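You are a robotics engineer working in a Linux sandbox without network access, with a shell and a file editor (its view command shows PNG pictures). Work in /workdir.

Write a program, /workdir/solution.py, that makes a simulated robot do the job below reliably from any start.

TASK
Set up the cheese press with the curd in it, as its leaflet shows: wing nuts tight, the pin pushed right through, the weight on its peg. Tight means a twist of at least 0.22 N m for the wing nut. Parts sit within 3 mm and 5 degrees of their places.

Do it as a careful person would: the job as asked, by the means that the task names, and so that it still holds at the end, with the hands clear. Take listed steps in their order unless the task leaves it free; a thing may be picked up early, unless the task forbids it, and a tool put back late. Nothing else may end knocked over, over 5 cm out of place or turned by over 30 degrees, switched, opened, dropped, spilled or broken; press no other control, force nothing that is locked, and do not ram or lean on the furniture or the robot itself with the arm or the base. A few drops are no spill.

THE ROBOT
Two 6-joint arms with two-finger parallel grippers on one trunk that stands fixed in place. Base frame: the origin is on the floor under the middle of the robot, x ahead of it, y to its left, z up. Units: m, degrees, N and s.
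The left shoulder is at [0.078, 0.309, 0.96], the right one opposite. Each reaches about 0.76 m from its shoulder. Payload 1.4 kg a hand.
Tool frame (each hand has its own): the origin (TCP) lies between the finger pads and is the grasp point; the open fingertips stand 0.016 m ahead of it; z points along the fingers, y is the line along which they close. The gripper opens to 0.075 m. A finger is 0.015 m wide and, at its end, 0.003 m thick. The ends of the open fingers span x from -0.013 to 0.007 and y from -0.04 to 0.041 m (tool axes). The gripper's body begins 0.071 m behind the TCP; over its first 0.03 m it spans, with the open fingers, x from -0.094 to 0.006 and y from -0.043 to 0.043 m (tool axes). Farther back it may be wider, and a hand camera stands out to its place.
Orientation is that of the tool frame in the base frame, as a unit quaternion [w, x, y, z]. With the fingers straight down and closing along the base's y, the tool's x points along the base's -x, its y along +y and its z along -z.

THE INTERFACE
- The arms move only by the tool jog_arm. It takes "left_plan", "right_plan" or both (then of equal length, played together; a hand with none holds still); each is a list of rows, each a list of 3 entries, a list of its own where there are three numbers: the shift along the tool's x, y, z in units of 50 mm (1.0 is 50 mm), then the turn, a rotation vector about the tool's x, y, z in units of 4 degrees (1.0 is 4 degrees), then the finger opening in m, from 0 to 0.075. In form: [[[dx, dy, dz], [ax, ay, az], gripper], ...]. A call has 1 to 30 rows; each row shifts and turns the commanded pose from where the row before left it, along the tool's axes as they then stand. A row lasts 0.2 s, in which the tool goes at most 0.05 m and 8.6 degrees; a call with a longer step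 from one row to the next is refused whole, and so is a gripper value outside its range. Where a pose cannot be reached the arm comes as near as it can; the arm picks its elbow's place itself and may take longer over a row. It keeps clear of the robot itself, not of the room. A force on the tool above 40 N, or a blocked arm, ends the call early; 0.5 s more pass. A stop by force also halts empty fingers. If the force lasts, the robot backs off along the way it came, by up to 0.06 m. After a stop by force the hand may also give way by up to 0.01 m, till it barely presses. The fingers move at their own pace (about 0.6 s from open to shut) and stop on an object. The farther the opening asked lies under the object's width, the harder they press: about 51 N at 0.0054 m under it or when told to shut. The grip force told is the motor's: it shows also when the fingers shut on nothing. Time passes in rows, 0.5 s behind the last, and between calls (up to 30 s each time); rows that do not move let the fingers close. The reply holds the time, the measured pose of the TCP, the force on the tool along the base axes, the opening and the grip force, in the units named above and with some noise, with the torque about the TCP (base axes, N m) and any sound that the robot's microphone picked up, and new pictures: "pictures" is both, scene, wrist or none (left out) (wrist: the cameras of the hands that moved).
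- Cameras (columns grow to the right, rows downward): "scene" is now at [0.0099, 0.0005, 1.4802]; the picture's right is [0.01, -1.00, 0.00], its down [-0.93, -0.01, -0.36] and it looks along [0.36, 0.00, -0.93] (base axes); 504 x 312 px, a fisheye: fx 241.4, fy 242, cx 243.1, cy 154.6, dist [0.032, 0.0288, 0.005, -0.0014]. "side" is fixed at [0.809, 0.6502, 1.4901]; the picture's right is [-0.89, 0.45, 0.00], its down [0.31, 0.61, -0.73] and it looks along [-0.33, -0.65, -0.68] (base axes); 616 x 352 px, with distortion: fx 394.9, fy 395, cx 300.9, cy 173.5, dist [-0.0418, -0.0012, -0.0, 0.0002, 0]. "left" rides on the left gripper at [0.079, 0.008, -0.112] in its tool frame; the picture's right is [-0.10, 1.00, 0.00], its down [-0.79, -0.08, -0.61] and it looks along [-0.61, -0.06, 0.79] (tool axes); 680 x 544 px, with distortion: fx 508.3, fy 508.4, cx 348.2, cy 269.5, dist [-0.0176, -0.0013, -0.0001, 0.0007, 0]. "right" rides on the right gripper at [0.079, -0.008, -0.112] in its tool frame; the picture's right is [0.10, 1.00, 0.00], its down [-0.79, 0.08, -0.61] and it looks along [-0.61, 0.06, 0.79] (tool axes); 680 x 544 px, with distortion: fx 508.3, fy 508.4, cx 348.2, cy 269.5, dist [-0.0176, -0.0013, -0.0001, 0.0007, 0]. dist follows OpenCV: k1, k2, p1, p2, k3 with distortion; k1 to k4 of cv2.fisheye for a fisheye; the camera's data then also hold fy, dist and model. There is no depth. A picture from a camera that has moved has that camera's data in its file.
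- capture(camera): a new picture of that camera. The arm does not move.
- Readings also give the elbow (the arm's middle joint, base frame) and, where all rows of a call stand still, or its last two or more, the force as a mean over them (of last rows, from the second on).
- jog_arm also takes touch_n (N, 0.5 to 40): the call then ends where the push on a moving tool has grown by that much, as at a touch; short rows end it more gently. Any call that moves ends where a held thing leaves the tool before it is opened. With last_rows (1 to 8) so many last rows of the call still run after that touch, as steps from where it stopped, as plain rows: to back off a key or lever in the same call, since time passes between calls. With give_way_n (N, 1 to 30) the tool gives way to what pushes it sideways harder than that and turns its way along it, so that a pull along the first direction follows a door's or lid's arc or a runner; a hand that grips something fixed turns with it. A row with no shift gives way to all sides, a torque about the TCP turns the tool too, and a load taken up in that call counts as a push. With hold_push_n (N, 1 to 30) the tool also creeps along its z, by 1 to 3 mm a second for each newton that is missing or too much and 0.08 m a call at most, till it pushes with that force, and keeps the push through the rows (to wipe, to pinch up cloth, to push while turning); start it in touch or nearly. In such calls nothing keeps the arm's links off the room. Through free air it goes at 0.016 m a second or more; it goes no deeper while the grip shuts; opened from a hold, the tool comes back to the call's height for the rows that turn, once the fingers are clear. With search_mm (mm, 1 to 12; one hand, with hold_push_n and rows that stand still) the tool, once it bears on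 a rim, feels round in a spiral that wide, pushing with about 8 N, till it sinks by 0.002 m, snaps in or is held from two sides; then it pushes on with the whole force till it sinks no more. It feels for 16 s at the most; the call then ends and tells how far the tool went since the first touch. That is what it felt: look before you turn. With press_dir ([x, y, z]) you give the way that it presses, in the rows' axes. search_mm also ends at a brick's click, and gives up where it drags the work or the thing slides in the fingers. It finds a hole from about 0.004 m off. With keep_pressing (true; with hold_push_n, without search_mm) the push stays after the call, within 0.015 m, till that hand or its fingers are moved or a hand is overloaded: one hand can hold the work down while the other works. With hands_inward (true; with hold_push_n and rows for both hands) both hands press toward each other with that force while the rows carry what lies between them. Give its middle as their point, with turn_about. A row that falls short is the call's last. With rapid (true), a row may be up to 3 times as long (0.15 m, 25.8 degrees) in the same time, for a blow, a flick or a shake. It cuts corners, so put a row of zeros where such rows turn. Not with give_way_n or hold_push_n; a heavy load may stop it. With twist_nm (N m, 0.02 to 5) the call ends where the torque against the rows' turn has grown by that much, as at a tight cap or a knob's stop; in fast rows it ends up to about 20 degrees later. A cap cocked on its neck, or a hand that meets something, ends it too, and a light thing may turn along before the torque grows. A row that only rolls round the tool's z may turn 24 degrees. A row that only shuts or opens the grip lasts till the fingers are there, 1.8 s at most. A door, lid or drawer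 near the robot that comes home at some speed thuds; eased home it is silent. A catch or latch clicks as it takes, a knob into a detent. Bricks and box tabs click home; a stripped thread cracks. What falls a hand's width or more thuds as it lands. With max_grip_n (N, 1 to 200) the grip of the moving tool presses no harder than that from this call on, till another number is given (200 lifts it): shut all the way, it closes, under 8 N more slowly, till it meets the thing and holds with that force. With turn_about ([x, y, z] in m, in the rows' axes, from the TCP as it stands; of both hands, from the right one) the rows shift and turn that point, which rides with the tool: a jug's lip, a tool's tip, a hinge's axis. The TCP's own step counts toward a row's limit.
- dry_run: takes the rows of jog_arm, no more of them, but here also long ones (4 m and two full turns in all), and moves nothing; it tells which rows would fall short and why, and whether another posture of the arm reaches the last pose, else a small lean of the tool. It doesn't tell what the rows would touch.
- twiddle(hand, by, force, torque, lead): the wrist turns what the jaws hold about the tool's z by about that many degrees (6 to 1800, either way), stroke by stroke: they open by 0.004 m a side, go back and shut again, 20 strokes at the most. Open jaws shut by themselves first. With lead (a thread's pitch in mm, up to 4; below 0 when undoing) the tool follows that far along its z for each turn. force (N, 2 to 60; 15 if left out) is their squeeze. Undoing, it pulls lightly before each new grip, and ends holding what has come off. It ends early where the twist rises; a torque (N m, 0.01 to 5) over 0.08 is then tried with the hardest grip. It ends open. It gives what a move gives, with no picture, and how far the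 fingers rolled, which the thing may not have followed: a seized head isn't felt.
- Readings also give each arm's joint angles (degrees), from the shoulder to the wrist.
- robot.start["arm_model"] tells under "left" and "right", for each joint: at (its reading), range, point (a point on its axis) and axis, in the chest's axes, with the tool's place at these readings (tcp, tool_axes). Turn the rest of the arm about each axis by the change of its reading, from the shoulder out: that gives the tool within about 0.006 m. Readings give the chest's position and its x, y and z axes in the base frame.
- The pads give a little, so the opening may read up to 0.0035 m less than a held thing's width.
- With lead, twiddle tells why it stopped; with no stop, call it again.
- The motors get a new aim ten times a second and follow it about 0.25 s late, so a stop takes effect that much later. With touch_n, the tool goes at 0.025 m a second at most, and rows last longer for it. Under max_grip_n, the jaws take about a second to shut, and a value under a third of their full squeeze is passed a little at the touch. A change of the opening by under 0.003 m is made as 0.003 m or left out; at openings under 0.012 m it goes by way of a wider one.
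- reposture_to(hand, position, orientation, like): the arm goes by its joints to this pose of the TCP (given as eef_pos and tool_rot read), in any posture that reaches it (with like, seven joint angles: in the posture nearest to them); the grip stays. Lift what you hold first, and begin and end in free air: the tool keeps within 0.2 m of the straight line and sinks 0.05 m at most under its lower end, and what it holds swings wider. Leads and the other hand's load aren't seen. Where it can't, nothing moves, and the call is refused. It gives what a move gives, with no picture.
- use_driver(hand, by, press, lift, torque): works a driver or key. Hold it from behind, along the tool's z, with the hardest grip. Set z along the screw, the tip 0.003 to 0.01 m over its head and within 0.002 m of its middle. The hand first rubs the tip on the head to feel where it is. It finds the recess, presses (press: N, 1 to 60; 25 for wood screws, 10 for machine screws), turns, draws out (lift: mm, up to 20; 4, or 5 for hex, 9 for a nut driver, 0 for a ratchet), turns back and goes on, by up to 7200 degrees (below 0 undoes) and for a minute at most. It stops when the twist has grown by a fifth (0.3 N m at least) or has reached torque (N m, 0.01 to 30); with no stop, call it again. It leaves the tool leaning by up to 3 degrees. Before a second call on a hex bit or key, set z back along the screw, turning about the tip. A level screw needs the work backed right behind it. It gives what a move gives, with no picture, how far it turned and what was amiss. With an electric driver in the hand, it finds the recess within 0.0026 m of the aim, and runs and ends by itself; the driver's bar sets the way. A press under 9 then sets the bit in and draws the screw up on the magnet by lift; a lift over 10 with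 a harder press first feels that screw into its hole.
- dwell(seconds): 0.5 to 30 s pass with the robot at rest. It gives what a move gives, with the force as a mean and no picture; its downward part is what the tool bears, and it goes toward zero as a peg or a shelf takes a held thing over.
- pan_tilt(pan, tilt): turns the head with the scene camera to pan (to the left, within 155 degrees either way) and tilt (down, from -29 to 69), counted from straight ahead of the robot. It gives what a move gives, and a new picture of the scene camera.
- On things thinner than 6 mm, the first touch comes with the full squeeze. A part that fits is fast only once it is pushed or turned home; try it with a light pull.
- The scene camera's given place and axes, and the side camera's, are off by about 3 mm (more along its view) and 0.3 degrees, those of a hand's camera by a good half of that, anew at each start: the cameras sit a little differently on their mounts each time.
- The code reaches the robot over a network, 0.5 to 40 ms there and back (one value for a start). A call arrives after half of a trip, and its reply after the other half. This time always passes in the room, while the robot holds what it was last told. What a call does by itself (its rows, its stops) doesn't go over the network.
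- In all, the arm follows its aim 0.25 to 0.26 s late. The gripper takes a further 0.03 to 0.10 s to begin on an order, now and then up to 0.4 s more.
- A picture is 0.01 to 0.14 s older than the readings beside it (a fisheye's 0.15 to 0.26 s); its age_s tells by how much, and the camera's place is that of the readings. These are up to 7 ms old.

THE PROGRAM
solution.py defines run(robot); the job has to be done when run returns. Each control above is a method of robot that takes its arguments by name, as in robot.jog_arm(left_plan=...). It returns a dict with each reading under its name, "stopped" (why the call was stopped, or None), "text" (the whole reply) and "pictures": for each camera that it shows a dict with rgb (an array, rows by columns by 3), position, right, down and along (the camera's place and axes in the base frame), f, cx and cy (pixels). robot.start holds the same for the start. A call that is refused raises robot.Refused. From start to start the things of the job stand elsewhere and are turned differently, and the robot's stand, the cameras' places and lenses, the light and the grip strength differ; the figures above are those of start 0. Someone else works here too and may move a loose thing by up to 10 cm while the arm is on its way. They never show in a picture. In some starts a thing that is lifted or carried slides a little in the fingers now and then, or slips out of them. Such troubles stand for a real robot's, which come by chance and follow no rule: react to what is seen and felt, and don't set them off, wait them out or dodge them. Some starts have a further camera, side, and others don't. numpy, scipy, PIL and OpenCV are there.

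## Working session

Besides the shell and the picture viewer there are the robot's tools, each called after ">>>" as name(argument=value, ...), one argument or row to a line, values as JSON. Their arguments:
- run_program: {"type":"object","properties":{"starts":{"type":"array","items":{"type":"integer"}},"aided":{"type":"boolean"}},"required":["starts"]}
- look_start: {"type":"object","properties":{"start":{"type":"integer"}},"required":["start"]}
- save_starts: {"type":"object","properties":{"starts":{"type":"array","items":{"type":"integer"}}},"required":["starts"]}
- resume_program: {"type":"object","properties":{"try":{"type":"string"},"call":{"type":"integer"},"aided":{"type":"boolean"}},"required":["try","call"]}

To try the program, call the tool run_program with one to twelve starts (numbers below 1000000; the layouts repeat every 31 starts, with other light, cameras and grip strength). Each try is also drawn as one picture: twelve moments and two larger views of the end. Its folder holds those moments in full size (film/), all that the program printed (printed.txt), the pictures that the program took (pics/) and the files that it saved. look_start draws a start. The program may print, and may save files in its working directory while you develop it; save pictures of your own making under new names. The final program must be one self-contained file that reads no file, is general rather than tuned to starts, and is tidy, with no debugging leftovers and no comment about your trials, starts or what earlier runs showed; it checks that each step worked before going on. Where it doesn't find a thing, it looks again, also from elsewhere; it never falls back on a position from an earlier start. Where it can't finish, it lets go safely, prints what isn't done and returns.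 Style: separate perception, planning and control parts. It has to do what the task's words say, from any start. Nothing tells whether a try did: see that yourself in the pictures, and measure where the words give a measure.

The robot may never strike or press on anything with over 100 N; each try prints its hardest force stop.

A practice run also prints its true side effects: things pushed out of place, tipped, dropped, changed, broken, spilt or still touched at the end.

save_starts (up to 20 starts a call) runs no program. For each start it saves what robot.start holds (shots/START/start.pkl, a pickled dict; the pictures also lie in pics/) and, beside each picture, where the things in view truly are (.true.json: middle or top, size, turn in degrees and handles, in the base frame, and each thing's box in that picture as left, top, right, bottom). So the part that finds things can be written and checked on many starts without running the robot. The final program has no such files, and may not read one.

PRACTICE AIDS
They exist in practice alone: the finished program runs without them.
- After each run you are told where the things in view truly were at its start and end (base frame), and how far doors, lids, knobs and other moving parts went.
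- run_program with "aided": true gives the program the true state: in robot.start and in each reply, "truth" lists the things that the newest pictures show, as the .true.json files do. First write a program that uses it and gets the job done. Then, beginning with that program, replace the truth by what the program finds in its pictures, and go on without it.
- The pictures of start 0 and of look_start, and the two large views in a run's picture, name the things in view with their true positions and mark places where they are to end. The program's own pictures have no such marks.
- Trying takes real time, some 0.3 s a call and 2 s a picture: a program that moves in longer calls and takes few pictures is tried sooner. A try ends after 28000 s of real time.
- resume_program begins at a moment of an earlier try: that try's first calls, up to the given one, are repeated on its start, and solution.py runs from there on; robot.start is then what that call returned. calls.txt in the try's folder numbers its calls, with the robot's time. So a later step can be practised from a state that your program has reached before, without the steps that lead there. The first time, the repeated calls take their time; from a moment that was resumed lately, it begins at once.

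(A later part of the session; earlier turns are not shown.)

View /workdir/tmp/a.png

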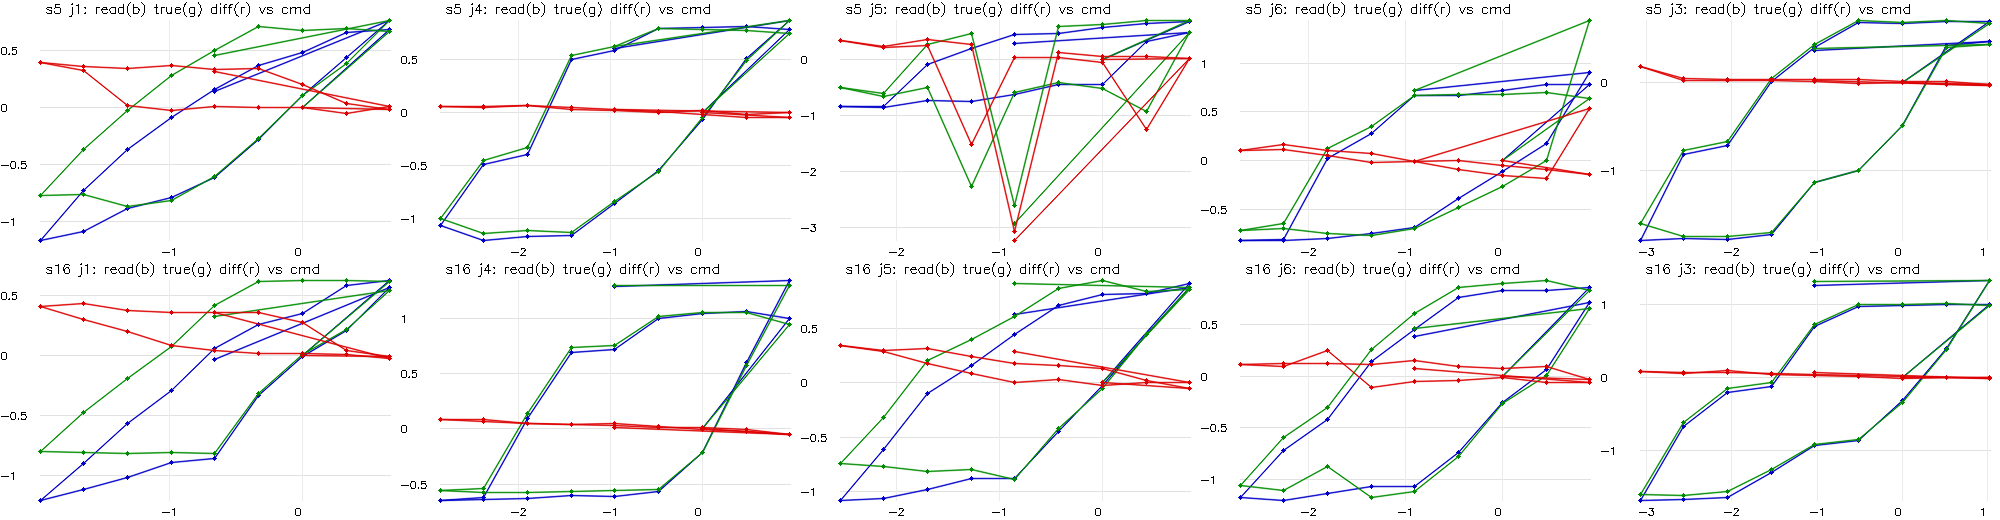

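```bash
cd /workdir
cat > tmp/sv.py <<'E'
import sys, pickle; sys.path[:0]=['/workdir/dev','/workdir/tmp']
from viz import *
import json
STARTS=[0,1,2,3,5,7,11,16,19,21,27,30]
def truth(s):
    out={}
    for c in ['scene','side','left','right']:
        try: t=json.load(open(f'/workdir/shots/{s%31}/pics/000_{c}.true.json'))['things']
        except: continue
        for x in t: out.setdefault((x['name'],tuple(x['centre'])),x)
    return list(out.values())
def load(s):
    start,log,moves=pickle.load(open(f'/workdir/runs/010_start{s}/survey.pkl','rb'))
    limbs={h:Limb(start,h) for h in HANDS}; views=[]
    for cam,pic,st in log:
        post={h:Posture(limbs[h],*st[h]) for h in HANDS}
        views.append(View(pic,limbs[cam].camera if cam in HANDS else Frame(read_camera(pic),spread_of(4,0.35)),post))
    return start,limbs,views
E
cat > tmp/p1.py <<'E'
from sv import *
ims=[]
for s in STARTS:
    start,limbs,views=load(s); v=views[0]
    xs=np.arange(1.2,0.1,-0.004); ys=np.arange(0.9,-1.0,-0.004)
    P=np.stack(np.broadcast_arrays(xs[:,None],ys[None],0.74),-1)
    im=sample(v.rgb,v.project(P.reshape(-1,3)).reshape(P.shape[:2]+(2,)))[...,::-1].copy()
    cv2.putText(im,str(s),(3,15),0,0.5,(0,255,255),1); ims.append(im)
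sheet(ims,4)
E
cd tmp && python3 p1.py
```

```text
(no output)
```

View /workdir/tmp/a.png

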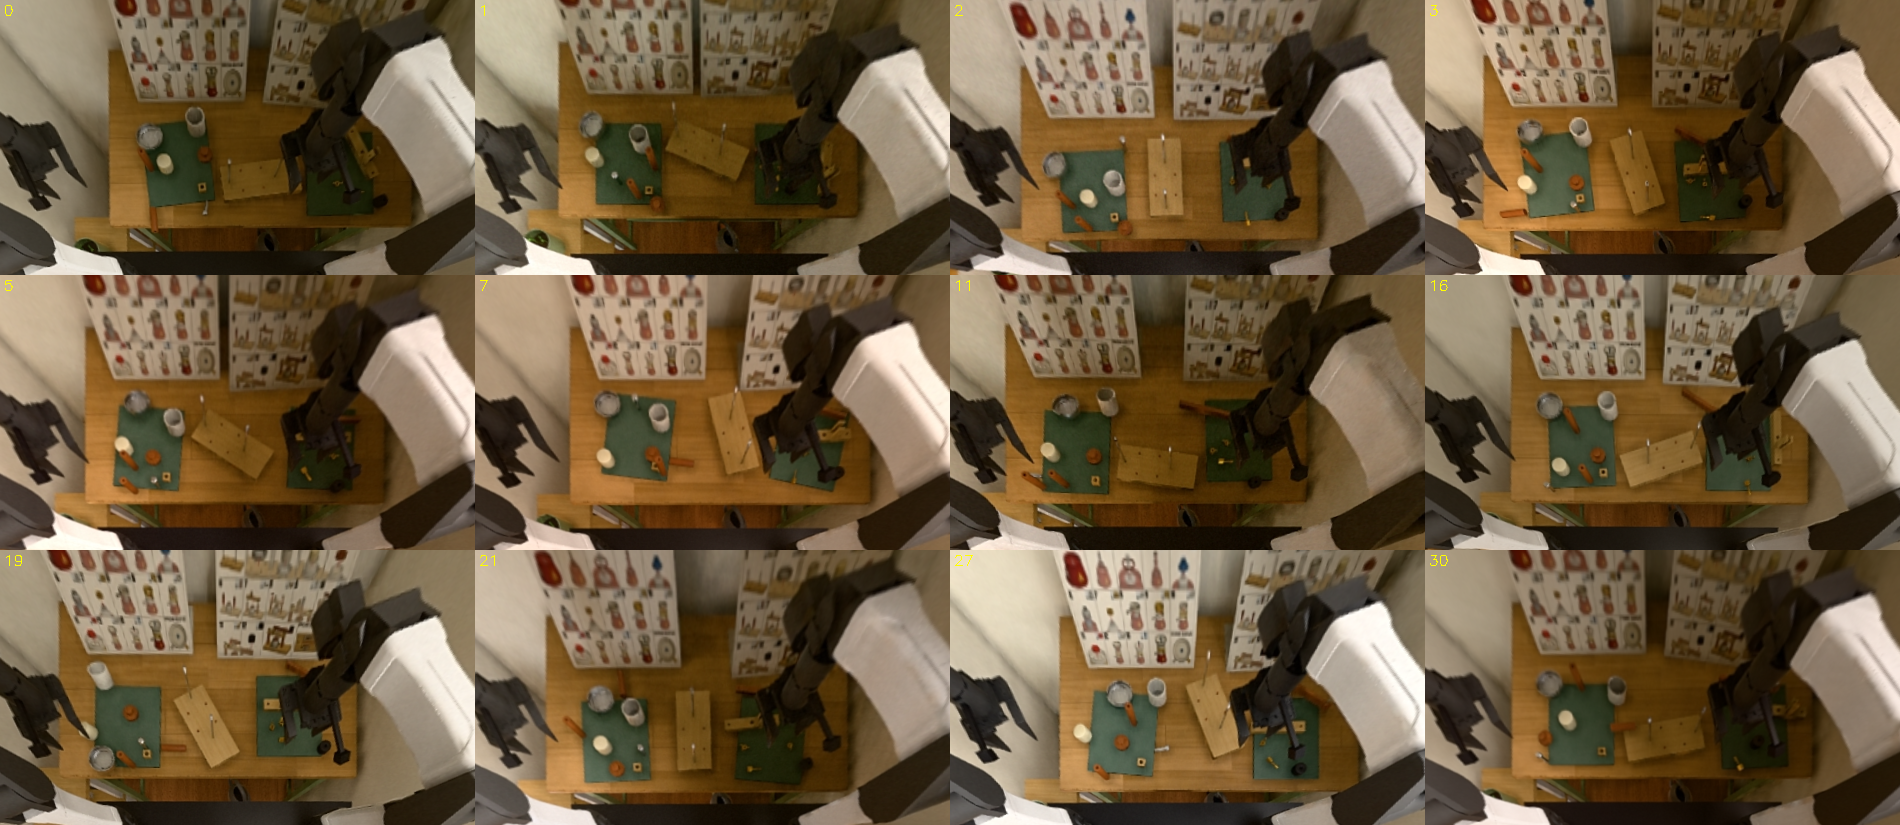

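```bash
cd /workdir && cat > tmp/p2.py <<'E'
from sv import *
ims=[]
for s in range(31):
    start=pickle.load(open(f'/workdir/shots/{s}/start.pkl','rb')); pic=start['pictures']['scene']
    v=View(pic,Frame(read_camera(pic),spread_of(4,.35)),{})
    xs=np.arange(1.0,0.1,-0.005); ys=np.arange(0.8,-0.9,-0.005)
    P=np.stack(np.broadcast_arrays(xs[:,None],ys[None],0.74),-1)
    im=sample(v.rgb,v.project(P.reshape(-1,3)).reshape(P.shape[:2]+(2,)))[...,::-1].copy()
    cv2.putText(im,str(s),(3,15),0,0.5,(0,255,255),1); ims.append(im)
    if s<12: print(s,start['right_eef_pos'],start['right_joint angles'],start['left_eef_pos'],start['head pan, tilt'])
sheet(ims[:30],5)
E
cd tmp && python3 p2.py
```

```text
0 [0.2363, -0.4923, 0.9633] [-41.0, 5.3, 0.0, 103.0, 72.4, 90.3, -40.2] [0.2853, 0.4305, 1.002] [0.5, 68.8]
1 [0.3115, -0.1121, 0.9666] [32.2, 17.1, 0.0, 87.9, 74.8, 89.2, 31.2] [0.2679, 0.461, 1.0198] [-18.4, 68.8]
2 [0.3044, -0.1309, 1.0043] [30.1, 14.3, 0.0, 83.0, 82.9, 89.4, 29.3] [0.3391, 0.2012, 0.9665] [-15.2, 64.5]
3 [0.2889, -0.4195, 0.9899] [-23.2, 6.6, 0.0, 95.6, 78.8, 90.9, -22.5] [0.2855, 0.1791, 1.0237] [29.5, 59.0]
4 [0.3126, -0.1104, 0.9661] [32.3, 17.7, 0.0, 87.4, 75.0, 89.3, 31.6] [0.256, 0.4744, 0.9928] [3.9, 65.4]
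5 [0.2649, -0.463, 0.9633] [-33.2, 6.1, 0.0, 102.1, 72.2, 90.2, -32.4] [0.3001, 0.1389, 0.9659] [-25.0, 68.8]
6 [0.2721, -0.4446, 0.9627] [-29.0, 5.7, 0.0, 102.8, 72.3, 90.9, -28.2] [0.2506, 0.4793, 1.0106] [-9.7, 35.6]
7 [0.3405, -0.1981, 0.9654] [17.4, 15.1, 0.0, 90.8, 74.2, 89.6, 16.7] [0.2846, 0.4247, 0.9642] [-30.3, 62.5]
8 [0.3147, -0.1087, 0.966] [32.9, 18.2, 0.0, 86.5, 75.2, 90.2, 31.8] [0.2423, 0.4881, 1.0109] [23.0, 52.0]
9 [0.252, -0.479, 0.9642] [-37.2, 6.0, 0.0, 101.9, 72.7, 90.1, -36.5] [0.273, 0.4471, 0.9638] [5.1, 68.8]
10 [0.3223, -0.2272, 1.0] [13.2, 9.5, 0.0, 89.8, 80.7, 89.6, 12.8] [0.2878, 0.4303, 0.9948] [-8.7, 53.0]
11 [0.2701, -0.02, 0.9868] [48.0, 24.2, 0.0, 73.6, 82.3, 90.3, 46.7] [0.3005, 0.2536, 1.0213] [10.1, 54.9]
```

View /workdir/tmp/a.png

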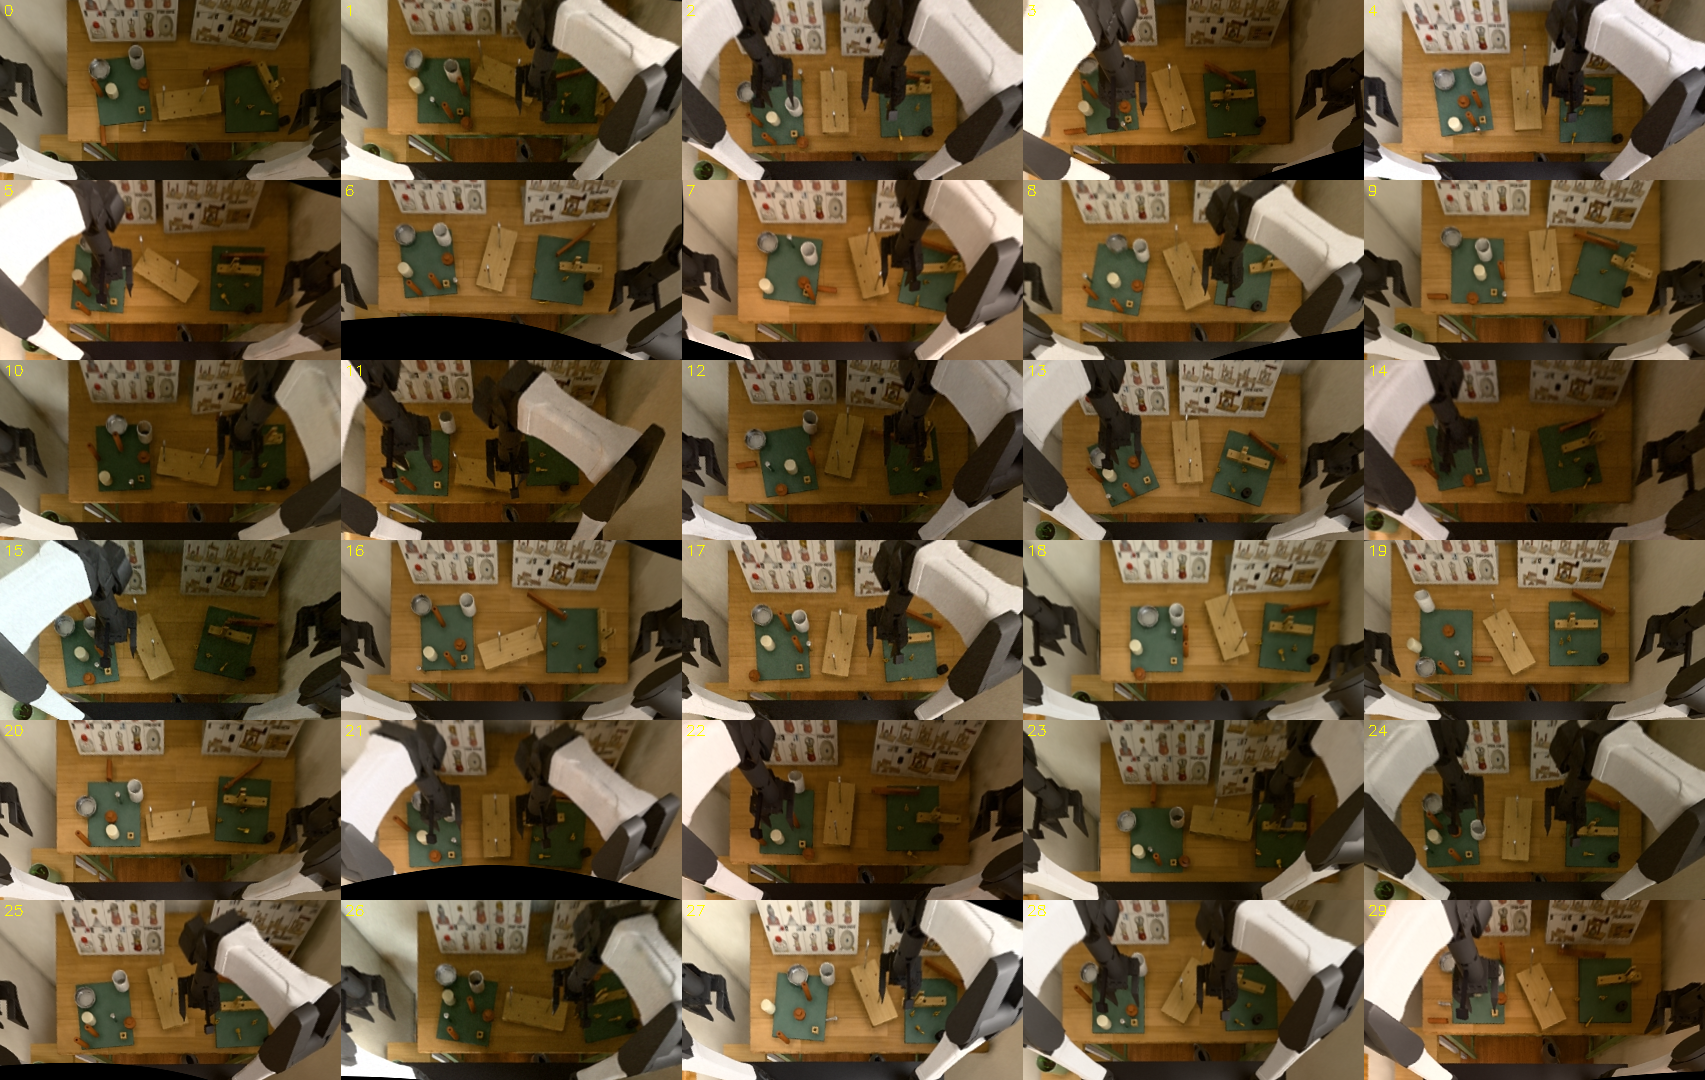

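```bash
cd /workdir/tmp && cat > p3.py <<'E'
from sv import *
import collections
R=collections.defaultdict(list)
for s in range(31):
    for x in truth(s): R[KIND[x['name']]].append((x['tilt'],x['centre'][2],s))
for k,v in R.items():
    print(k,len(v),' '.join(f'{s}:{t:.0f}/{1000*(z-0.74):.0f}' for t,z,s in v if t>1.5))
print(truth(0)[0]); print([x for x in truth(0) if x['name']=='press lever'])
E
python3 p3.py; cat ../dev/x_survey.py
```

```text
import pickle, time
class Sc:
    things = []
    def room_distance(self, P):
        return np.minimum(np.minimum(P[..., 2] - 0.90, P[..., 1] + 0.53), 0.62 + 0.25 * (P[..., 2] - 0.74) - P[..., 0])
PARK = {h: np.array([-25 * s, 2, 98, 75, 90, 0]) * DEG for h, s in (("left", 1), ("right", -0.8))}
def run(robot):
    rig = Rig(robot); log = []; moves = []; rng = np.random.default_rng(0); sc = Sc()
    cap = robot.capture
    def state(): return {h: (a.posture.read.copy(), a.heading.copy(), a.gap) for h, a in rig.arms.items()}
    def go(h, q):
        a = rig.arms[h]; sp = Space(sc, h, rig.postures())
        r = sp.route(a.joints(), q, hand_probes(WIDE_OPEN))
        if r is None: print('no route', h); return False
        ok = rig.travel(a, r)
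        moves.append((h, 'far', a.aim - a.posture.read, a.heading.copy(), a.command - a.posture.read, a.posture.read))
        if not ok: print(h, np.round(q / DEG), rig.reading['text'][:200])
        return ok
    for h in HANDS: go(h, PARK[h])
    rig.note(robot.pan_tilt(pan=0, tilt=62)); robot.dwell(seconds=0.5)
    log.append(('scene', robot.capture(camera='scene')['pictures']['scene'], state()))
    for h, ys in (("left", (-0.2, 0.58)), ("right", (-0.68, 0.1))):
        a = rig.arms[h]
        cells = grid(spaced(0.24, 0.76, 0.03), spaced(*ys, 0.03), [0.76])
        for i, q in enumerate(survey_postures(Space(sc, h, rig.postures()), Lens(robot.start['pictures'][h]), cells, a.joints(), 8, rng)):
            if not go(h, q): continue
            log.append((h, robot.capture(camera=h)['pictures'][h], state()))
            if i % 4 == 1:
                for k in range(4):
                    rig.follow(a, [q], pace=0.5)
                    moves.append((h, k, a.aim - a.posture.read, a.heading.copy(), a.command - a.posture.read, a.posture.read, norm(a.tool()[:3, 3] - a.chain.tool(q)[:3, 3])))
        go(h, PARK[h])
    pickle.dump((robot.start, log, moves), open('survey.pkl', 'wb'))
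    print('t', rig.reading['t'], 'cpu', round(time.process_time()), 'fine', np.round([m[-1] * 1000 for m in moves if m[1] != 'far'], 1))Traceback (most recent call last):
  File "/workdir/tmp/p3.py", line 5, in <module>
    for x in truth(s): R[KIND[x['name']]].append((x['tilt'],x['centre'][2],s))
                         ~~~~^^^^^^^^^^^
KeyError: 'seedling pot'
```

```bash
cd /workdir/tmp && sed -i "s/    return list(out.values())/    return [x for x in out.values() if x['name'] in KIND]/" sv.py && python3 p3.py
```

```text
base 31 
dish 31 1:10/18 2:10/18 3:11/18 5:12/19 8:12/19 11:11/18 23:10/17 28:11/18 29:10/17
mould 31 11:13/33 12:14/33 19:14/33 22:15/33 24:17/34 30:14/33
curd 31 19:21/27 27:15/25
follower 31 1:18/21 17:16/20 18:14/19 23:17/20 30:17/20
pillar 62 0:90/13 3:90/13 7:90/13 9:90/13 12:90/13 14:90/13 19:90/13 20:90/13 21:90/13 23:90/13 29:90/13 30:90/41
bridge 31 1:14/37 16:17/36
plunger 31 0:85/9 11:85/9 27:85/9 29:85/9
lever 31 10:15/26 16:6/29 21:90/7 24:8/27 26:10/27 27:7/27 28:90/7 29:17/24
pin 31 2:14/14 9:120/8 22:60/8 29:11/13
weight 31 0:17/20 4:17/20 6:19/20 9:21/21 11:18/20 15:24/22 17:17/20 21:25/22
nut 60 15:31/12 18:44/12 26:90/8 29:25/12 30:44/12
board 62 
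{'name': 'cheese press base', 'centre': [0.46, -0.135, 0.817], 'size': [0.3, 0.13, 0.155], 'yaw': -83.0, 'tilt': 0, 'foot_top_z': [0.74, 0.895], 'box': [239, 81, 329, 131]}
[{'name': 'press lever', 'centre': [0.631, -0.318, 0.769], 'size': [0.23, 0.014, 0.038], 'yaw': 104.0, 'tilt': 0, 'foot_top_z': [0.75, 0.788], 'box': [297, 62, 352, 83]}]
```

```bash
cd /workdir/tmp && cat > p4.py <<'E'
from sv import *
import time
def tones(v):
    t=np.log(cv2.GaussianBlur(v.rgb,(0,0),0.8).astype(np.float32)+6)
    return t@np.float32([[1/3,1,0],[1/3,-1,1],[1/3,0,-1]])
def truth_poses(x):
    """candidate poses for a truth entry"""
    k=KIND[x['name']]; sh=SHAPES[k]; c=np.array(x['centre']); yaw=x['yaw']*DEG; t=x['tilt']*DEG
    mid=sh.middle.copy()
    if k=='board': return [pose_of(rotation(Z*(yaw+np.pi/2)),[c[0],c[1],0.74])]
    if k=='pin': Rs=[rotation(Z*(yaw+a))@rotation(Y*np.pi/2)@rotation(Z*30*DEG) for a in np.arange(4)*np.pi/2]
    elif t<0.02: Rs=[rotation(Z*(yaw+a)) for a in ((0,np.pi) if k in('lever','bridge') else (0,np.pi/2) if k=='nut' else (0,))]
    else: Rs=[rotation(rotation(Z*a)@X*t)@rotation(Z*yaw) for a in np.arange(0,6.28,0.26)]
    return [pose_of(R,c-R@mid) for R in Rs]
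def calib(s):
    start,limbs,views=load(s); T=truth(s)
    boards=[Thing('board',truth_poses(x)[0],spread_of([1,1,0.01],[.01,.01,1])) for x in T if KIND[x['name']]=='board']
    base=[Thing('base',truth_poses(x)[0],spread_of([1,1,0.01],[.01,.01,1])) for x in T if KIND[x['name']]=='base']
    rng=np.random.default_rng(0)
    for h in HANDS:
        V=[v for v in views if v.camera is limbs[h].camera]; data=[]
        for v in V:
            t=tones(v); g=np.clip((0.1-t[...,1])/0.2,-1,1); v.t=t
            m=v.lens.covered([(sh,inverse(v.pose())@P) for sh,P in v.postures[h].bodies()],6); m[435:]=1; g[m>0]=0
            for b in boards:
                e=b.shape.edges; e=e[e[:,0,2]>0.009]; P=carry(b.pose(),e[:,0]); out=spin(b.pose(),e[:,2]+e[:,3])*[1,1,0]
                scr=limbs[h].chain.screws(v.postures[h].joints())
                px=v.project(P); J=np.stack([(v.project(P-1e-3*(scr[:3,k]+np.cross(scr[3:,k],P)))-px)/1e-3 for k in range(6)],-1)
                n=unit(v.project(P+out*MM)-px); keep=v.lens.shows(px,-60)
                if keep.any(): data.append((g,px[keep],n[keep],J[keep]))
        mean=np.zeros(6); sd=limbs[h].offsets.spread.copy()
        for it,w in enumerate((30,25,20,15,10,8,6,5,4,4)):
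            d=mean+rng.normal(size=(150,6))*sd; sc=0
            for g,px,n,J in data:
                p=px+np.einsum('nij,hj->hni',J,d)
                for f in (0.4,1): sc=sc+(sample(g,p-n*w*f)-sample(g,p+n*w*f)).sum(1)
            sc=sc-3*np.sum((d/limbs[h].offsets.spread)**2,1)
            b=d[np.argsort(-sc)[:15]]; mean=b.mean(0); sd=0.7*b.std(0)+0.3*sd
        limbs[h].offsets.value=mean
        free=[limbs[h].offsets,limbs[h].camera.error]+[v.postures[h].error for v in V]
        adjust(V,boards+base,free,boards+base,(10,6))
    W=views[1:]
    free=[e for h in HANDS for e in (limbs[h].offsets,limbs[h].camera.error)]+[v.postures[v.camera.parent].error for v in W]+[t.error for t in boards+base]
    adjust(W,boards+base,free,boards+base,(5,3))
    things=boards+base
    for x in T:
        k=KIND[x['name']]
        if k in('board','base'): continue
        c=[]
        for P in truth_poses(x):
            t=Thing(k,P,spread_of(2,4)); ms=matches_of(W,[t],[],4); c.append((sum(m.support()*m.weights.sum() for m in ms),t))
        t=max(c,key=lambda a:a[0])[1]; things.append(t)
    for t in things[3:]: adjust(W,[t],[t.error],things,(5,3))
    adjust(W,things,free+[t.error for t in things[3:]],things,(3,))
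    print(s,*[np.round(limbs[h].offsets.value/DEG,1) for h in HANDS],*[np.round(limbs[h].camera.error.value[:3]/MM,1) for h in HANDS])
    print('   ',' '.join('%s %.2f'%(t.kind,np.mean([m.support() for m in matches_of(W,[t],things,3)])) for t in things),flush=True)
    pickle.dump(({h:(l.offsets.value,l.camera.error.value) for h,l in limbs.items()},[v.postures[v.camera.parent].error.value for v in W],[(t.kind,t.pose()) for t in things]),open(f'cal{s}.pkl','wb'))
def loaded(s):
    start,limbs,views=load(s); L,E,T=pickle.load(open(f'/workdir/tmp/cal{s}.pkl','rb'))
    for h in HANDS: limbs[h].offsets.value,limbs[h].camera.error.value=L[h]
    for v,e in zip(views[1:],E): v.postures[v.camera.parent].error.value=e
    return start,limbs,views,[Thing(k,P,spread_of(2,4)) for k,P in T]
if __name__=='__main__':
    for s in map(int,sys.argv[1:]): calib(s)
E
export OMP_NUM_THREADS=1 OPENBLAS_NUM_THREADS=1; (time python3 p4.py 0 1 2 3 5 7) > o1 2>&1 & python3 p4.py 11 16 19 21 27 30 > o2 2>&1; wait; cat o1 o2
```

```text
0 [ 1.5 -0.2  0.3 -1.1  2.8  0.1] [ 0.5 -0.1  0.4 -1.1  0.9  0.6] [-2.5 -0.9 -2.3] [ 0.3 -0.3  0.8]
    board 0.77 board 0.76 base 0.72 dish 0.62 mould 0.74 curd 0.85 follower 0.71 pillar 0.76 pillar 0.42 bridge 0.86 plunger 0.66 lever 0.74 pin 0.76 weight 0.75 nut 0.56 nut 0.53
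1 [-0.6  0.2  0.2 -0.4 -1.8 -3.5] [-0.8  0.2  0.3 -0.7 -1.5  0.9] [-0.1  0.9 -3. ] [ 0.7 -0.1  0.3]
    board 0.86 board 0.85 base 0.74 dish 0.74 mould 0.81 curd 0.80 follower 0.73 pillar 0.77 pillar 0.79 bridge 0.79 plunger 0.57 lever 0.77 pin 0.67 weight 0.66 nut 0.54 nut 0.49
2 [-0.5  0.9 -0.7  3.  -0.7  1.9] [-0.9 -0.9  0.9 -3.2 -2.6  3.8] [-4.4  0.3  3.7] [-1.8 -0.2 -2.2]
    board 0.75 board 0.70 base 0.59 dish 0.64 mould 0.41 curd 0.42 follower 0.45 pillar 0.41 pillar 0.45 bridge 0.41 plunger 0.37 lever 0.61 pin 0.26 weight 0.15 nut 0.30 nut 0.21
3 [ 0.7 -0.8  1.9 -4.   2.   1.9] [-0.9  0.3 -1.1  1.4 -1.3 -1. ] [ 4.9 -3.2 -7.8] [ 2.7 -0.   4. ]
    board 0.83 board 0.78 base 0.72 dish 0.76 mould 0.69 curd 0.67 follower 0.72 pillar 0.49 pillar 0.52 bridge 0.82 plunger 0.46 lever 0.66 pin 0.51 weight 0.60 nut 0.58 nut 0.51
5 [-0.7  0.4 -0.4  0.8 -0.9  2.1] [-0.4  0.6 -0.5  1.7 -0.6  0.3] [ 0.5  1.2 -1.2] [-0.7  1.2  3.1]
    board 0.87 board 0.82 base 0.73 dish 0.65 mould 0.83 curd 0.91 follower 0.75 pillar 0.72 pillar 0.90 bridge 0.85 plunger 0.50 lever 0.79 pin 0.65 weight 0.77 nut 0.54 nut 0.65
7 [-0.6  0.1  0.  -0.9 -1.3  0.4] [-0.1  0.3  0.2 -1.3 -0.4 -1.4] [ 2.  -1.7 -2.5] [ 2.9 -1.2 -2.6]
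    board 0.82 board 0.86 base 0.71 dish 0.75 mould 0.80 curd 0.76 follower 0.76 pillar 0.80 pillar 0.75 bridge 0.77 plunger 0.50 lever 0.63 pin 0.67 weight 0.69 nut 0.50 nut 0.50

real	0m30.882s
user	0m30.117s
sys	0m0.278s
11 [ 0.5  0.5 -1.6  1.9  2.4  2.2] [-0.3  0.2  0.6 -1.5 -1.5 -0.5] [ 0.8 -2.  -0.6] [-1.2 -2.2 -2.1]
    board 0.85 board 0.74 base 0.74 dish 0.78 mould 0.86 curd 0.80 follower 0.86 pillar 0.89 pillar 0.92 bridge 0.58 plunger 0.77 lever 0.70 pin 0.64 weight 0.64 nut 0.52 nut 0.50
16 [-0.3  0.7 -1.6  1.6 -0.4  1.9] [ 1.6 -0.5  0.5 -4.5  1.6 -1.9] [ 1.  -0.8 -0.3] [ 3.5 -0.  -2.4]
    board 0.80 board 0.69 base 0.65 dish 0.69 mould 0.67 curd 0.85 follower 0.76 pillar 0.86 pillar 0.82 bridge 0.36 plunger 0.60 lever 0.58 pin 0.35 weight 0.18 nut 0.27 nut 0.20
19 [ 0.4  0.9 -1.7  2.6  1.8 -0.7] [ 0.6  0.2 -1.  -5.7  0.6  1.8] [ 1.3 -1.   1.9] [-0.4 -6.4 -3.4]
    board 0.74 board 0.62 base 0.60 dish 0.70 mould 0.58 curd 0.89 follower 0.66 pillar 0.64 pillar 0.77 bridge 0.36 plunger 0.43 lever 0.50 pin 0.25 weight 0.09 nut 0.28 nut 0.28
21 [ 0.7 -1.2  2.2 -4.1  1.3  2. ] [ 0.3  1.  -0.6  1.6  1.2 -0.7] [ 4.  -1.  -8.2] [-3.8  0.1  2.4]
    board 0.78 board 0.78 base 0.66 dish 0.60 mould 0.80 curd 0.67 follower 0.79 pillar 0.56 pillar 0.35 bridge 0.80 plunger 0.30 lever 0.30 pin 0.53 weight 0.75 nut 0.47 nut 0.55
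27 [-0.1  0.3 -1.1  0.8  0.  -2.3] [ 0.7 -0.4  1.1 -1.9  2.   3.4] [ 2.5  1.5 -1.2] [ 0.5 -1.1 -2.5]
    board 0.83 board 0.83 base 0.75 dish 0.67 mould 0.72 curd 0.85 follower 0.82 pillar 0.79 pillar 0.76 bridge 0.84 plunger 0.65 lever 0.77 pin 0.70 weight 0.87 nut 0.59 nut 0.63
30 [-0.  -1.5  1.8 -3.3  1.   0.2] [-0.4 -0.6  1.5 -2.9 -1.2  1. ] [-1.2 -4.4 -3.2] [ 2.8 -1.6 -2.8]
    board 0.74 board 0.61 base 0.71 dish 0.57 mould 0.66 curd 0.66 follower 0.42 pillar 0.54 pillar 0.65 bridge 0.90 plunger 0.30 lever 0.70 pin 0.34 weight 0.68 nut 0.47 nut 0.62
```

```bash
cd /workdir/tmp && cat > p5.py <<'E'
from p4 import *
s=int(sys.argv[1]); start,limbs,views,things=loaded(s)
idx=list(map(int,sys.argv[2:]))
sheet([overlay(views[i],things,things,size=640,label=str(i))[70:] for i in idx],3)
E
python3 p5.py 19 9 10 11 12 14 16
```

```text
(no output)
```

View /workdir/tmp/a.png

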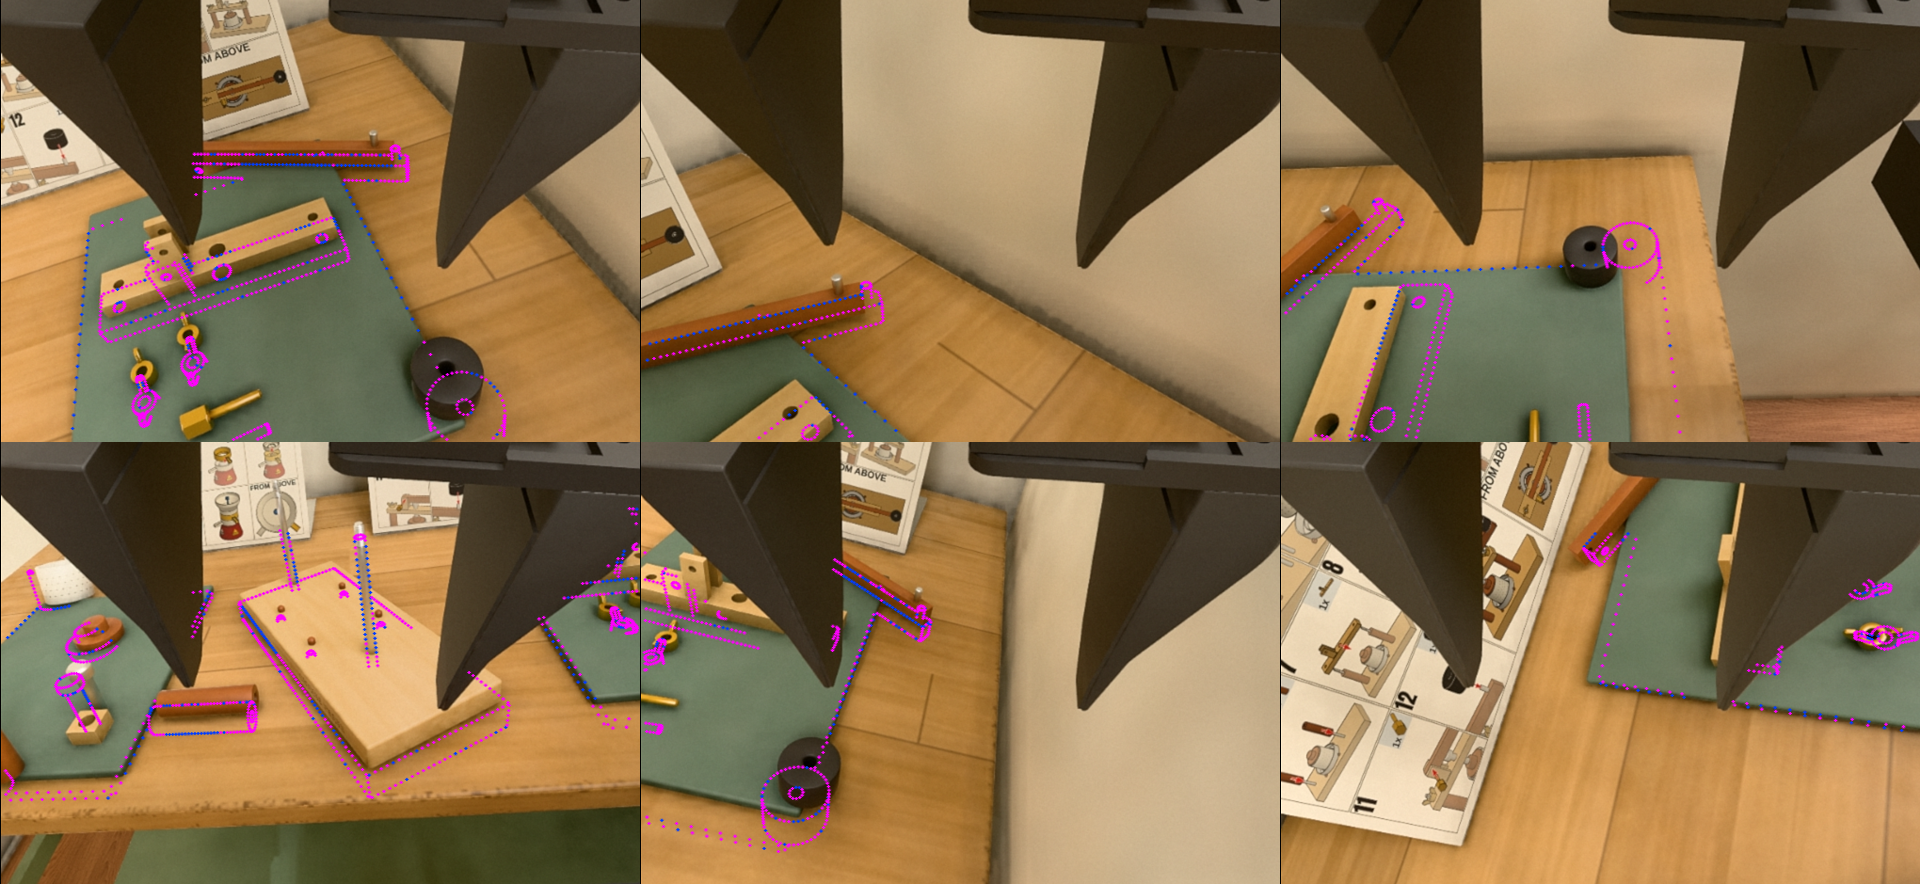

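```bash
cd /workdir/tmp && python3 - <<'E'
import re
s=open('p4.py').read()
a=s.index("            for b in boards:\n                e=b.shape.edges"); b=s.index("        limbs[h].offsets.value=mean")
s=s[:a]+'''            data.append((v,g))
        P=np.vstack([carry(b.pose(),b.shape.skin[b.shape.skin[:,1,2]>0.5,0]) for b in boards])
        mean=np.zeros(6); cov=np.diag(limbs[h].offsets.spread**2)
        data=[(v,g,P[v.lens.shows(v.project(P),-60)]) for v,g in data]
        for it in range(12):
            d=rng.multivariate_normal(mean,cov,160); sc=0
            for v,g,p in data:
                if not len(p): continue
                C=limbs[h].chain.tool(v.postures[h].joints()+d)@limbs[h].camera.local()
                sc=sc+sample(g,v.lens.project(carry(inverse(C),p))).sum(1)
            sc=sc-2*np.sum((d/limbs[h].offsets.spread)**2,1)
            b=d[np.argsort(-sc)[:20]]; cov=0.4*cov+0.6*(b-mean).T@(b-mean)/len(b); mean=b.mean(0)
        print('   coarse',np.round(mean/DEG,1))
'''+s[b:]
open('p4.py','w').write(s)
E
export OMP_NUM_THREADS=1 OPENBLAS_NUM_THREADS=1; (time python3 p4.py 0 1 2 3 5 7) > o1 2>&1 & python3 p4.py 11 16 19 21 27 30 > o2 2>&1; wait; cat o1 o2
```

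```text
   coarse [ 0.3 -1.1 -1.1  0.6  2.1 -0.8]
   coarse [ 0.6 -1.9 -1.   1.7  0.7  0.3]
0 [ 1.2 -0.3 -0.2 -0.5  2.6  0.1] [ 0.1  0.   0.4 -1.2  0.6  0. ] [-1.4 -2.1 -0.3] [ 0.5 -1.2 -0.4]
    board 0.79 board 0.73 base 0.68 dish 0.62 mould 0.71 curd 0.81 follower 0.68 pillar 0.59 pillar 0.58 bridge 0.79 plunger 0.47 lever 0.69 pin 0.62 weight 0.53 nut 0.55 nut 0.49
   coarse [-1.  -0.4 -1.   1.7 -1.9 -3.4]
   coarse [-0.3 -0.5 -0.6  0.6 -1.   1.2]
1 [-0.6  0.1  0.4 -0.5 -1.8 -3.4] [-0.7  0.1  0.2 -0.5 -1.5  0.9] [ 0.4  0.8 -2.2] [ 0.  -0.5  1.1]
    board 0.88 board 0.82 base 0.74 dish 0.76 mould 0.79 curd 0.80 follower 0.58 pillar 0.73 pillar 0.75 bridge 0.86 plunger 0.58 lever 0.84 pin 0.68 weight 0.74 nut 0.60 nut 0.54
   coarse [-2.8 -1.2 -1.1  4.7 -1.4  0.4]
   coarse [-0.8 -0.3 -0.3 -2.3 -1.5  3.8]
2 [-1.4  0.5 -0.7  3.3 -1.   0.9] [-1.7 -0.2 -0.3 -2.6 -2.9  2.7] [-8.2  2.3  0.7] [ 3.7 -5.6 -1. ]
    board 0.67 board 0.67 base 0.54 dish 0.47 mould 0.38 curd 0.22 follower 0.59 pillar 0.12 pillar 0.09 bridge 0.63 plunger 0.39 lever 0.57 pin 0.29 weight 0.18 nut 0.39 nut 0.19
   coarse [-0.2 -1.3 -0.8 -0.6  1.8  0.2]
   coarse [-0.4 -1.  -0.8  1.8 -1.4 -1.4]
3 [ 0.5 -1.3  1.8 -3.5  2.   1.7] [-0.8  0.4 -1.2  1.5 -1.2 -0.8] [ 3.7 -2.6 -6. ] [3.1 0.  4.3]
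    board 0.87 board 0.80 base 0.73 dish 0.73 mould 0.78 curd 0.63 follower 0.79 pillar 0.49 pillar 0.64 bridge 0.81 plunger 0.53 lever 0.67 pin 0.47 weight 0.60 nut 0.59 nut 0.51
   coarse [-1.7 -1.  -0.5  2.1 -1.8  1.8]
   coarse [-1.4  0.5 -0.1  1.  -1.3 -1.2]
5 [-0.6  0.1  0.1  0.5 -1.   2.1] [-0.6  0.7 -0.8  1.8 -0.6  0. ] [ 0.4  1.5 -2.1] [ 0.  -0.4  4.6]
    board 0.87 board 0.84 base 0.76 dish 0.78 mould 0.81 curd 0.89 follower 0.76 pillar 0.90 pillar 0.90 bridge 0.76 plunger 0.57 lever 0.63 pin 0.71 weight 0.78 nut 0.34 nut 0.43
   coarse [-1.  -1.  -0.8  0.4 -1.4  0.9]
   coarse [-0.1 -1.6 -0.7  0.6 -0.2 -1.2]
7 [-0.5  0.2 -0.  -1.  -1.3  0.6] [-0.1 -0.  -0.4 -0.6 -0.3 -1.3] [ 1.7 -1.5 -2.9] [ 1.2 -1.1 -0.2]
    board 0.71 board 0.81 base 0.62 dish 0.77 mould 0.75 curd 0.78 follower 0.80 pillar 0.66 pillar 0.66 bridge 0.51 plunger 0.66 lever 0.54 pin 0.33 weight 0.47 nut 0.44 nut 0.22

real	0m34.666s
user	0m33.647s
sys	0m0.254s
   coarse [-0.7 -1.1 -0.7  1.9  1.4  0.6]
   coarse [-1.4 -0.7 -0.7  0.2 -1.9 -0.9]
11 [ 0.6  0.2 -1.   1.4  2.5  2.4] [-0.6  0.1  0.4 -1.3 -1.7 -0.6] [ 0.3 -1.7 -1.3] [-0.8 -1.6 -0.6]
    board 0.88 board 0.82 base 0.76 dish 0.77 mould 0.82 curd 0.93 follower 0.85 pillar 0.89 pillar 0.91 bridge 0.68 plunger 0.77 lever 0.80 pin 0.69 weight 0.59 nut 0.59 nut 0.61
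   coarse [-0.9 -1.6 -1.5  3.3 -0.6  2.2]
   coarse [ 1.5 -1.1 -0.7 -2.5  1.6 -2.8]
16 [-0.7 -0.  -1.4  2.  -0.7  1.6] [ 1.  -0.   0.5 -4.8  0.9 -2.7] [-2.7 -1.5  2.8] [ 4.9 -0.9 -3.3]
    board 0.76 board 0.68 base 0.65 dish 0.72 mould 0.61 curd 0.84 follower 0.69 pillar 0.83 pillar 0.79 bridge 0.41 plunger 0.61 lever 0.57 pin 0.25 weight 0.21 nut 0.33 nut 0.22
   coarse [-0.1 -1.1 -0.6  3.   1.2 -0.8]
   coarse [ 0.7 -0.7 -0.7 -4.6  0.8  3. ]
19 [ 0.6  0.8 -1.5  2.4  1.9 -0.4] [-0.3 -1.1  0.1 -4.7 -0.6  1.5] [ 1.1 -1.2  0.5] [-1.  -2.9 -1.6]
    board 0.79 board 0.69 base 0.54 dish 0.72 mould 0.60 curd 0.88 follower 0.67 pillar 0.57 pillar 0.75 bridge 0.42 plunger 0.42 lever 0.60 pin 0.32 weight 0.20 nut 0.29 nut 0.30
   coarse [ 0.3 -1.1 -1.  -0.7  1.3  1.2]
   coarse [ 1.8 -0.8 -0.5  2.7  1.8 -0.7]
21 [ 0.6 -1.   1.8 -3.8  1.2  1.7] [ 0.6  0.   0.2  1.4  1.4 -0.1] [ 4.4  0.1 -7. ] [-3.5  0.1  1.9]
    board 0.75 board 0.73 base 0.62 dish 0.53 mould 0.71 curd 0.77 follower 0.85 pillar 0.54 pillar 0.32 bridge 0.73 plunger 0.34 lever 0.28 pin 0.38 weight 0.46 nut 0.31 nut 0.45
   coarse [ 0.3 -1.5 -1.1  2.4  0.4 -1.9]
   coarse [ 0.7 -0.8 -0.7  0.6  2.1  3.8]
27 [-0.1  0.  -1.1  1.   0.1 -2.1] [ 0.6 -0.3  0.9 -1.7  1.9  3.4] [ 1.5  1.  -0.5] [ 0.3 -0.8 -2.1]
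    board 0.80 board 0.75 base 0.75 dish 0.66 mould 0.73 curd 0.85 follower 0.77 pillar 0.78 pillar 0.61 bridge 0.84 plunger 0.64 lever 0.78 pin 0.71 weight 0.87 nut 0.59 nut 0.63
   coarse [-0.8 -1.1 -0.6 -1.5  0.3 -1.2]
   coarse [ 1.1 -1.2 -0.7  0.1 -0.6  2.3]
30 [-0.5 -1.3  0.5 -2.2  0.6 -0.4] [-0.4 -0.8  1.6 -2.9 -1.3  0.9] [-2.  -4.1  0.4] [ 2.3 -1.5 -3.2]
    board 0.78 board 0.65 base 0.61 dish 0.57 mould 0.65 curd 0.64 follower 0.41 pillar 0.54 pillar 0.58 bridge 0.90 plunger 0.36 lever 0.66 pin 0.71 weight 0.77 nut 0.46 nut 0.62
```

```bash
cd /workdir/tmp && python3 - <<'E'
from sv import *
for s in (0,2,16,19,3):
    print(s,[(x['centre'],x['size'],x['yaw']) for x in truth(s) if 'board' in x['name']])
E
python3 p5.py 2 1 3 5 9 12 14
```

```text
0 [([0.488, -0.445, 0.745], [0.26, 0.32, 0.01], -89.0), ([0.534, 0.188, 0.753], [0.26, 0.32, 0.026], -83.0)]
2 [([0.431, 0.321, 0.753], [0.26, 0.32, 0.026], -87.0), ([0.472, -0.322, 0.745], [0.26, 0.32, 0.01], -88.0)]
16 [([0.506, 0.276, 0.753], [0.26, 0.32, 0.026], -87.0), ([0.495, -0.35, 0.745], [0.26, 0.32, 0.01], -90.0)]
19 [([0.486, 0.384, 0.753], [0.26, 0.32, 0.026], -91.0), ([0.529, -0.259, 0.745], [0.26, 0.32, 0.01], -89.0)]
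3 [([0.483, -0.242, 0.745], [0.26, 0.32, 0.01], -86.0), ([0.504, 0.364, 0.753], [0.26, 0.32, 0.026], -83.0)]
```

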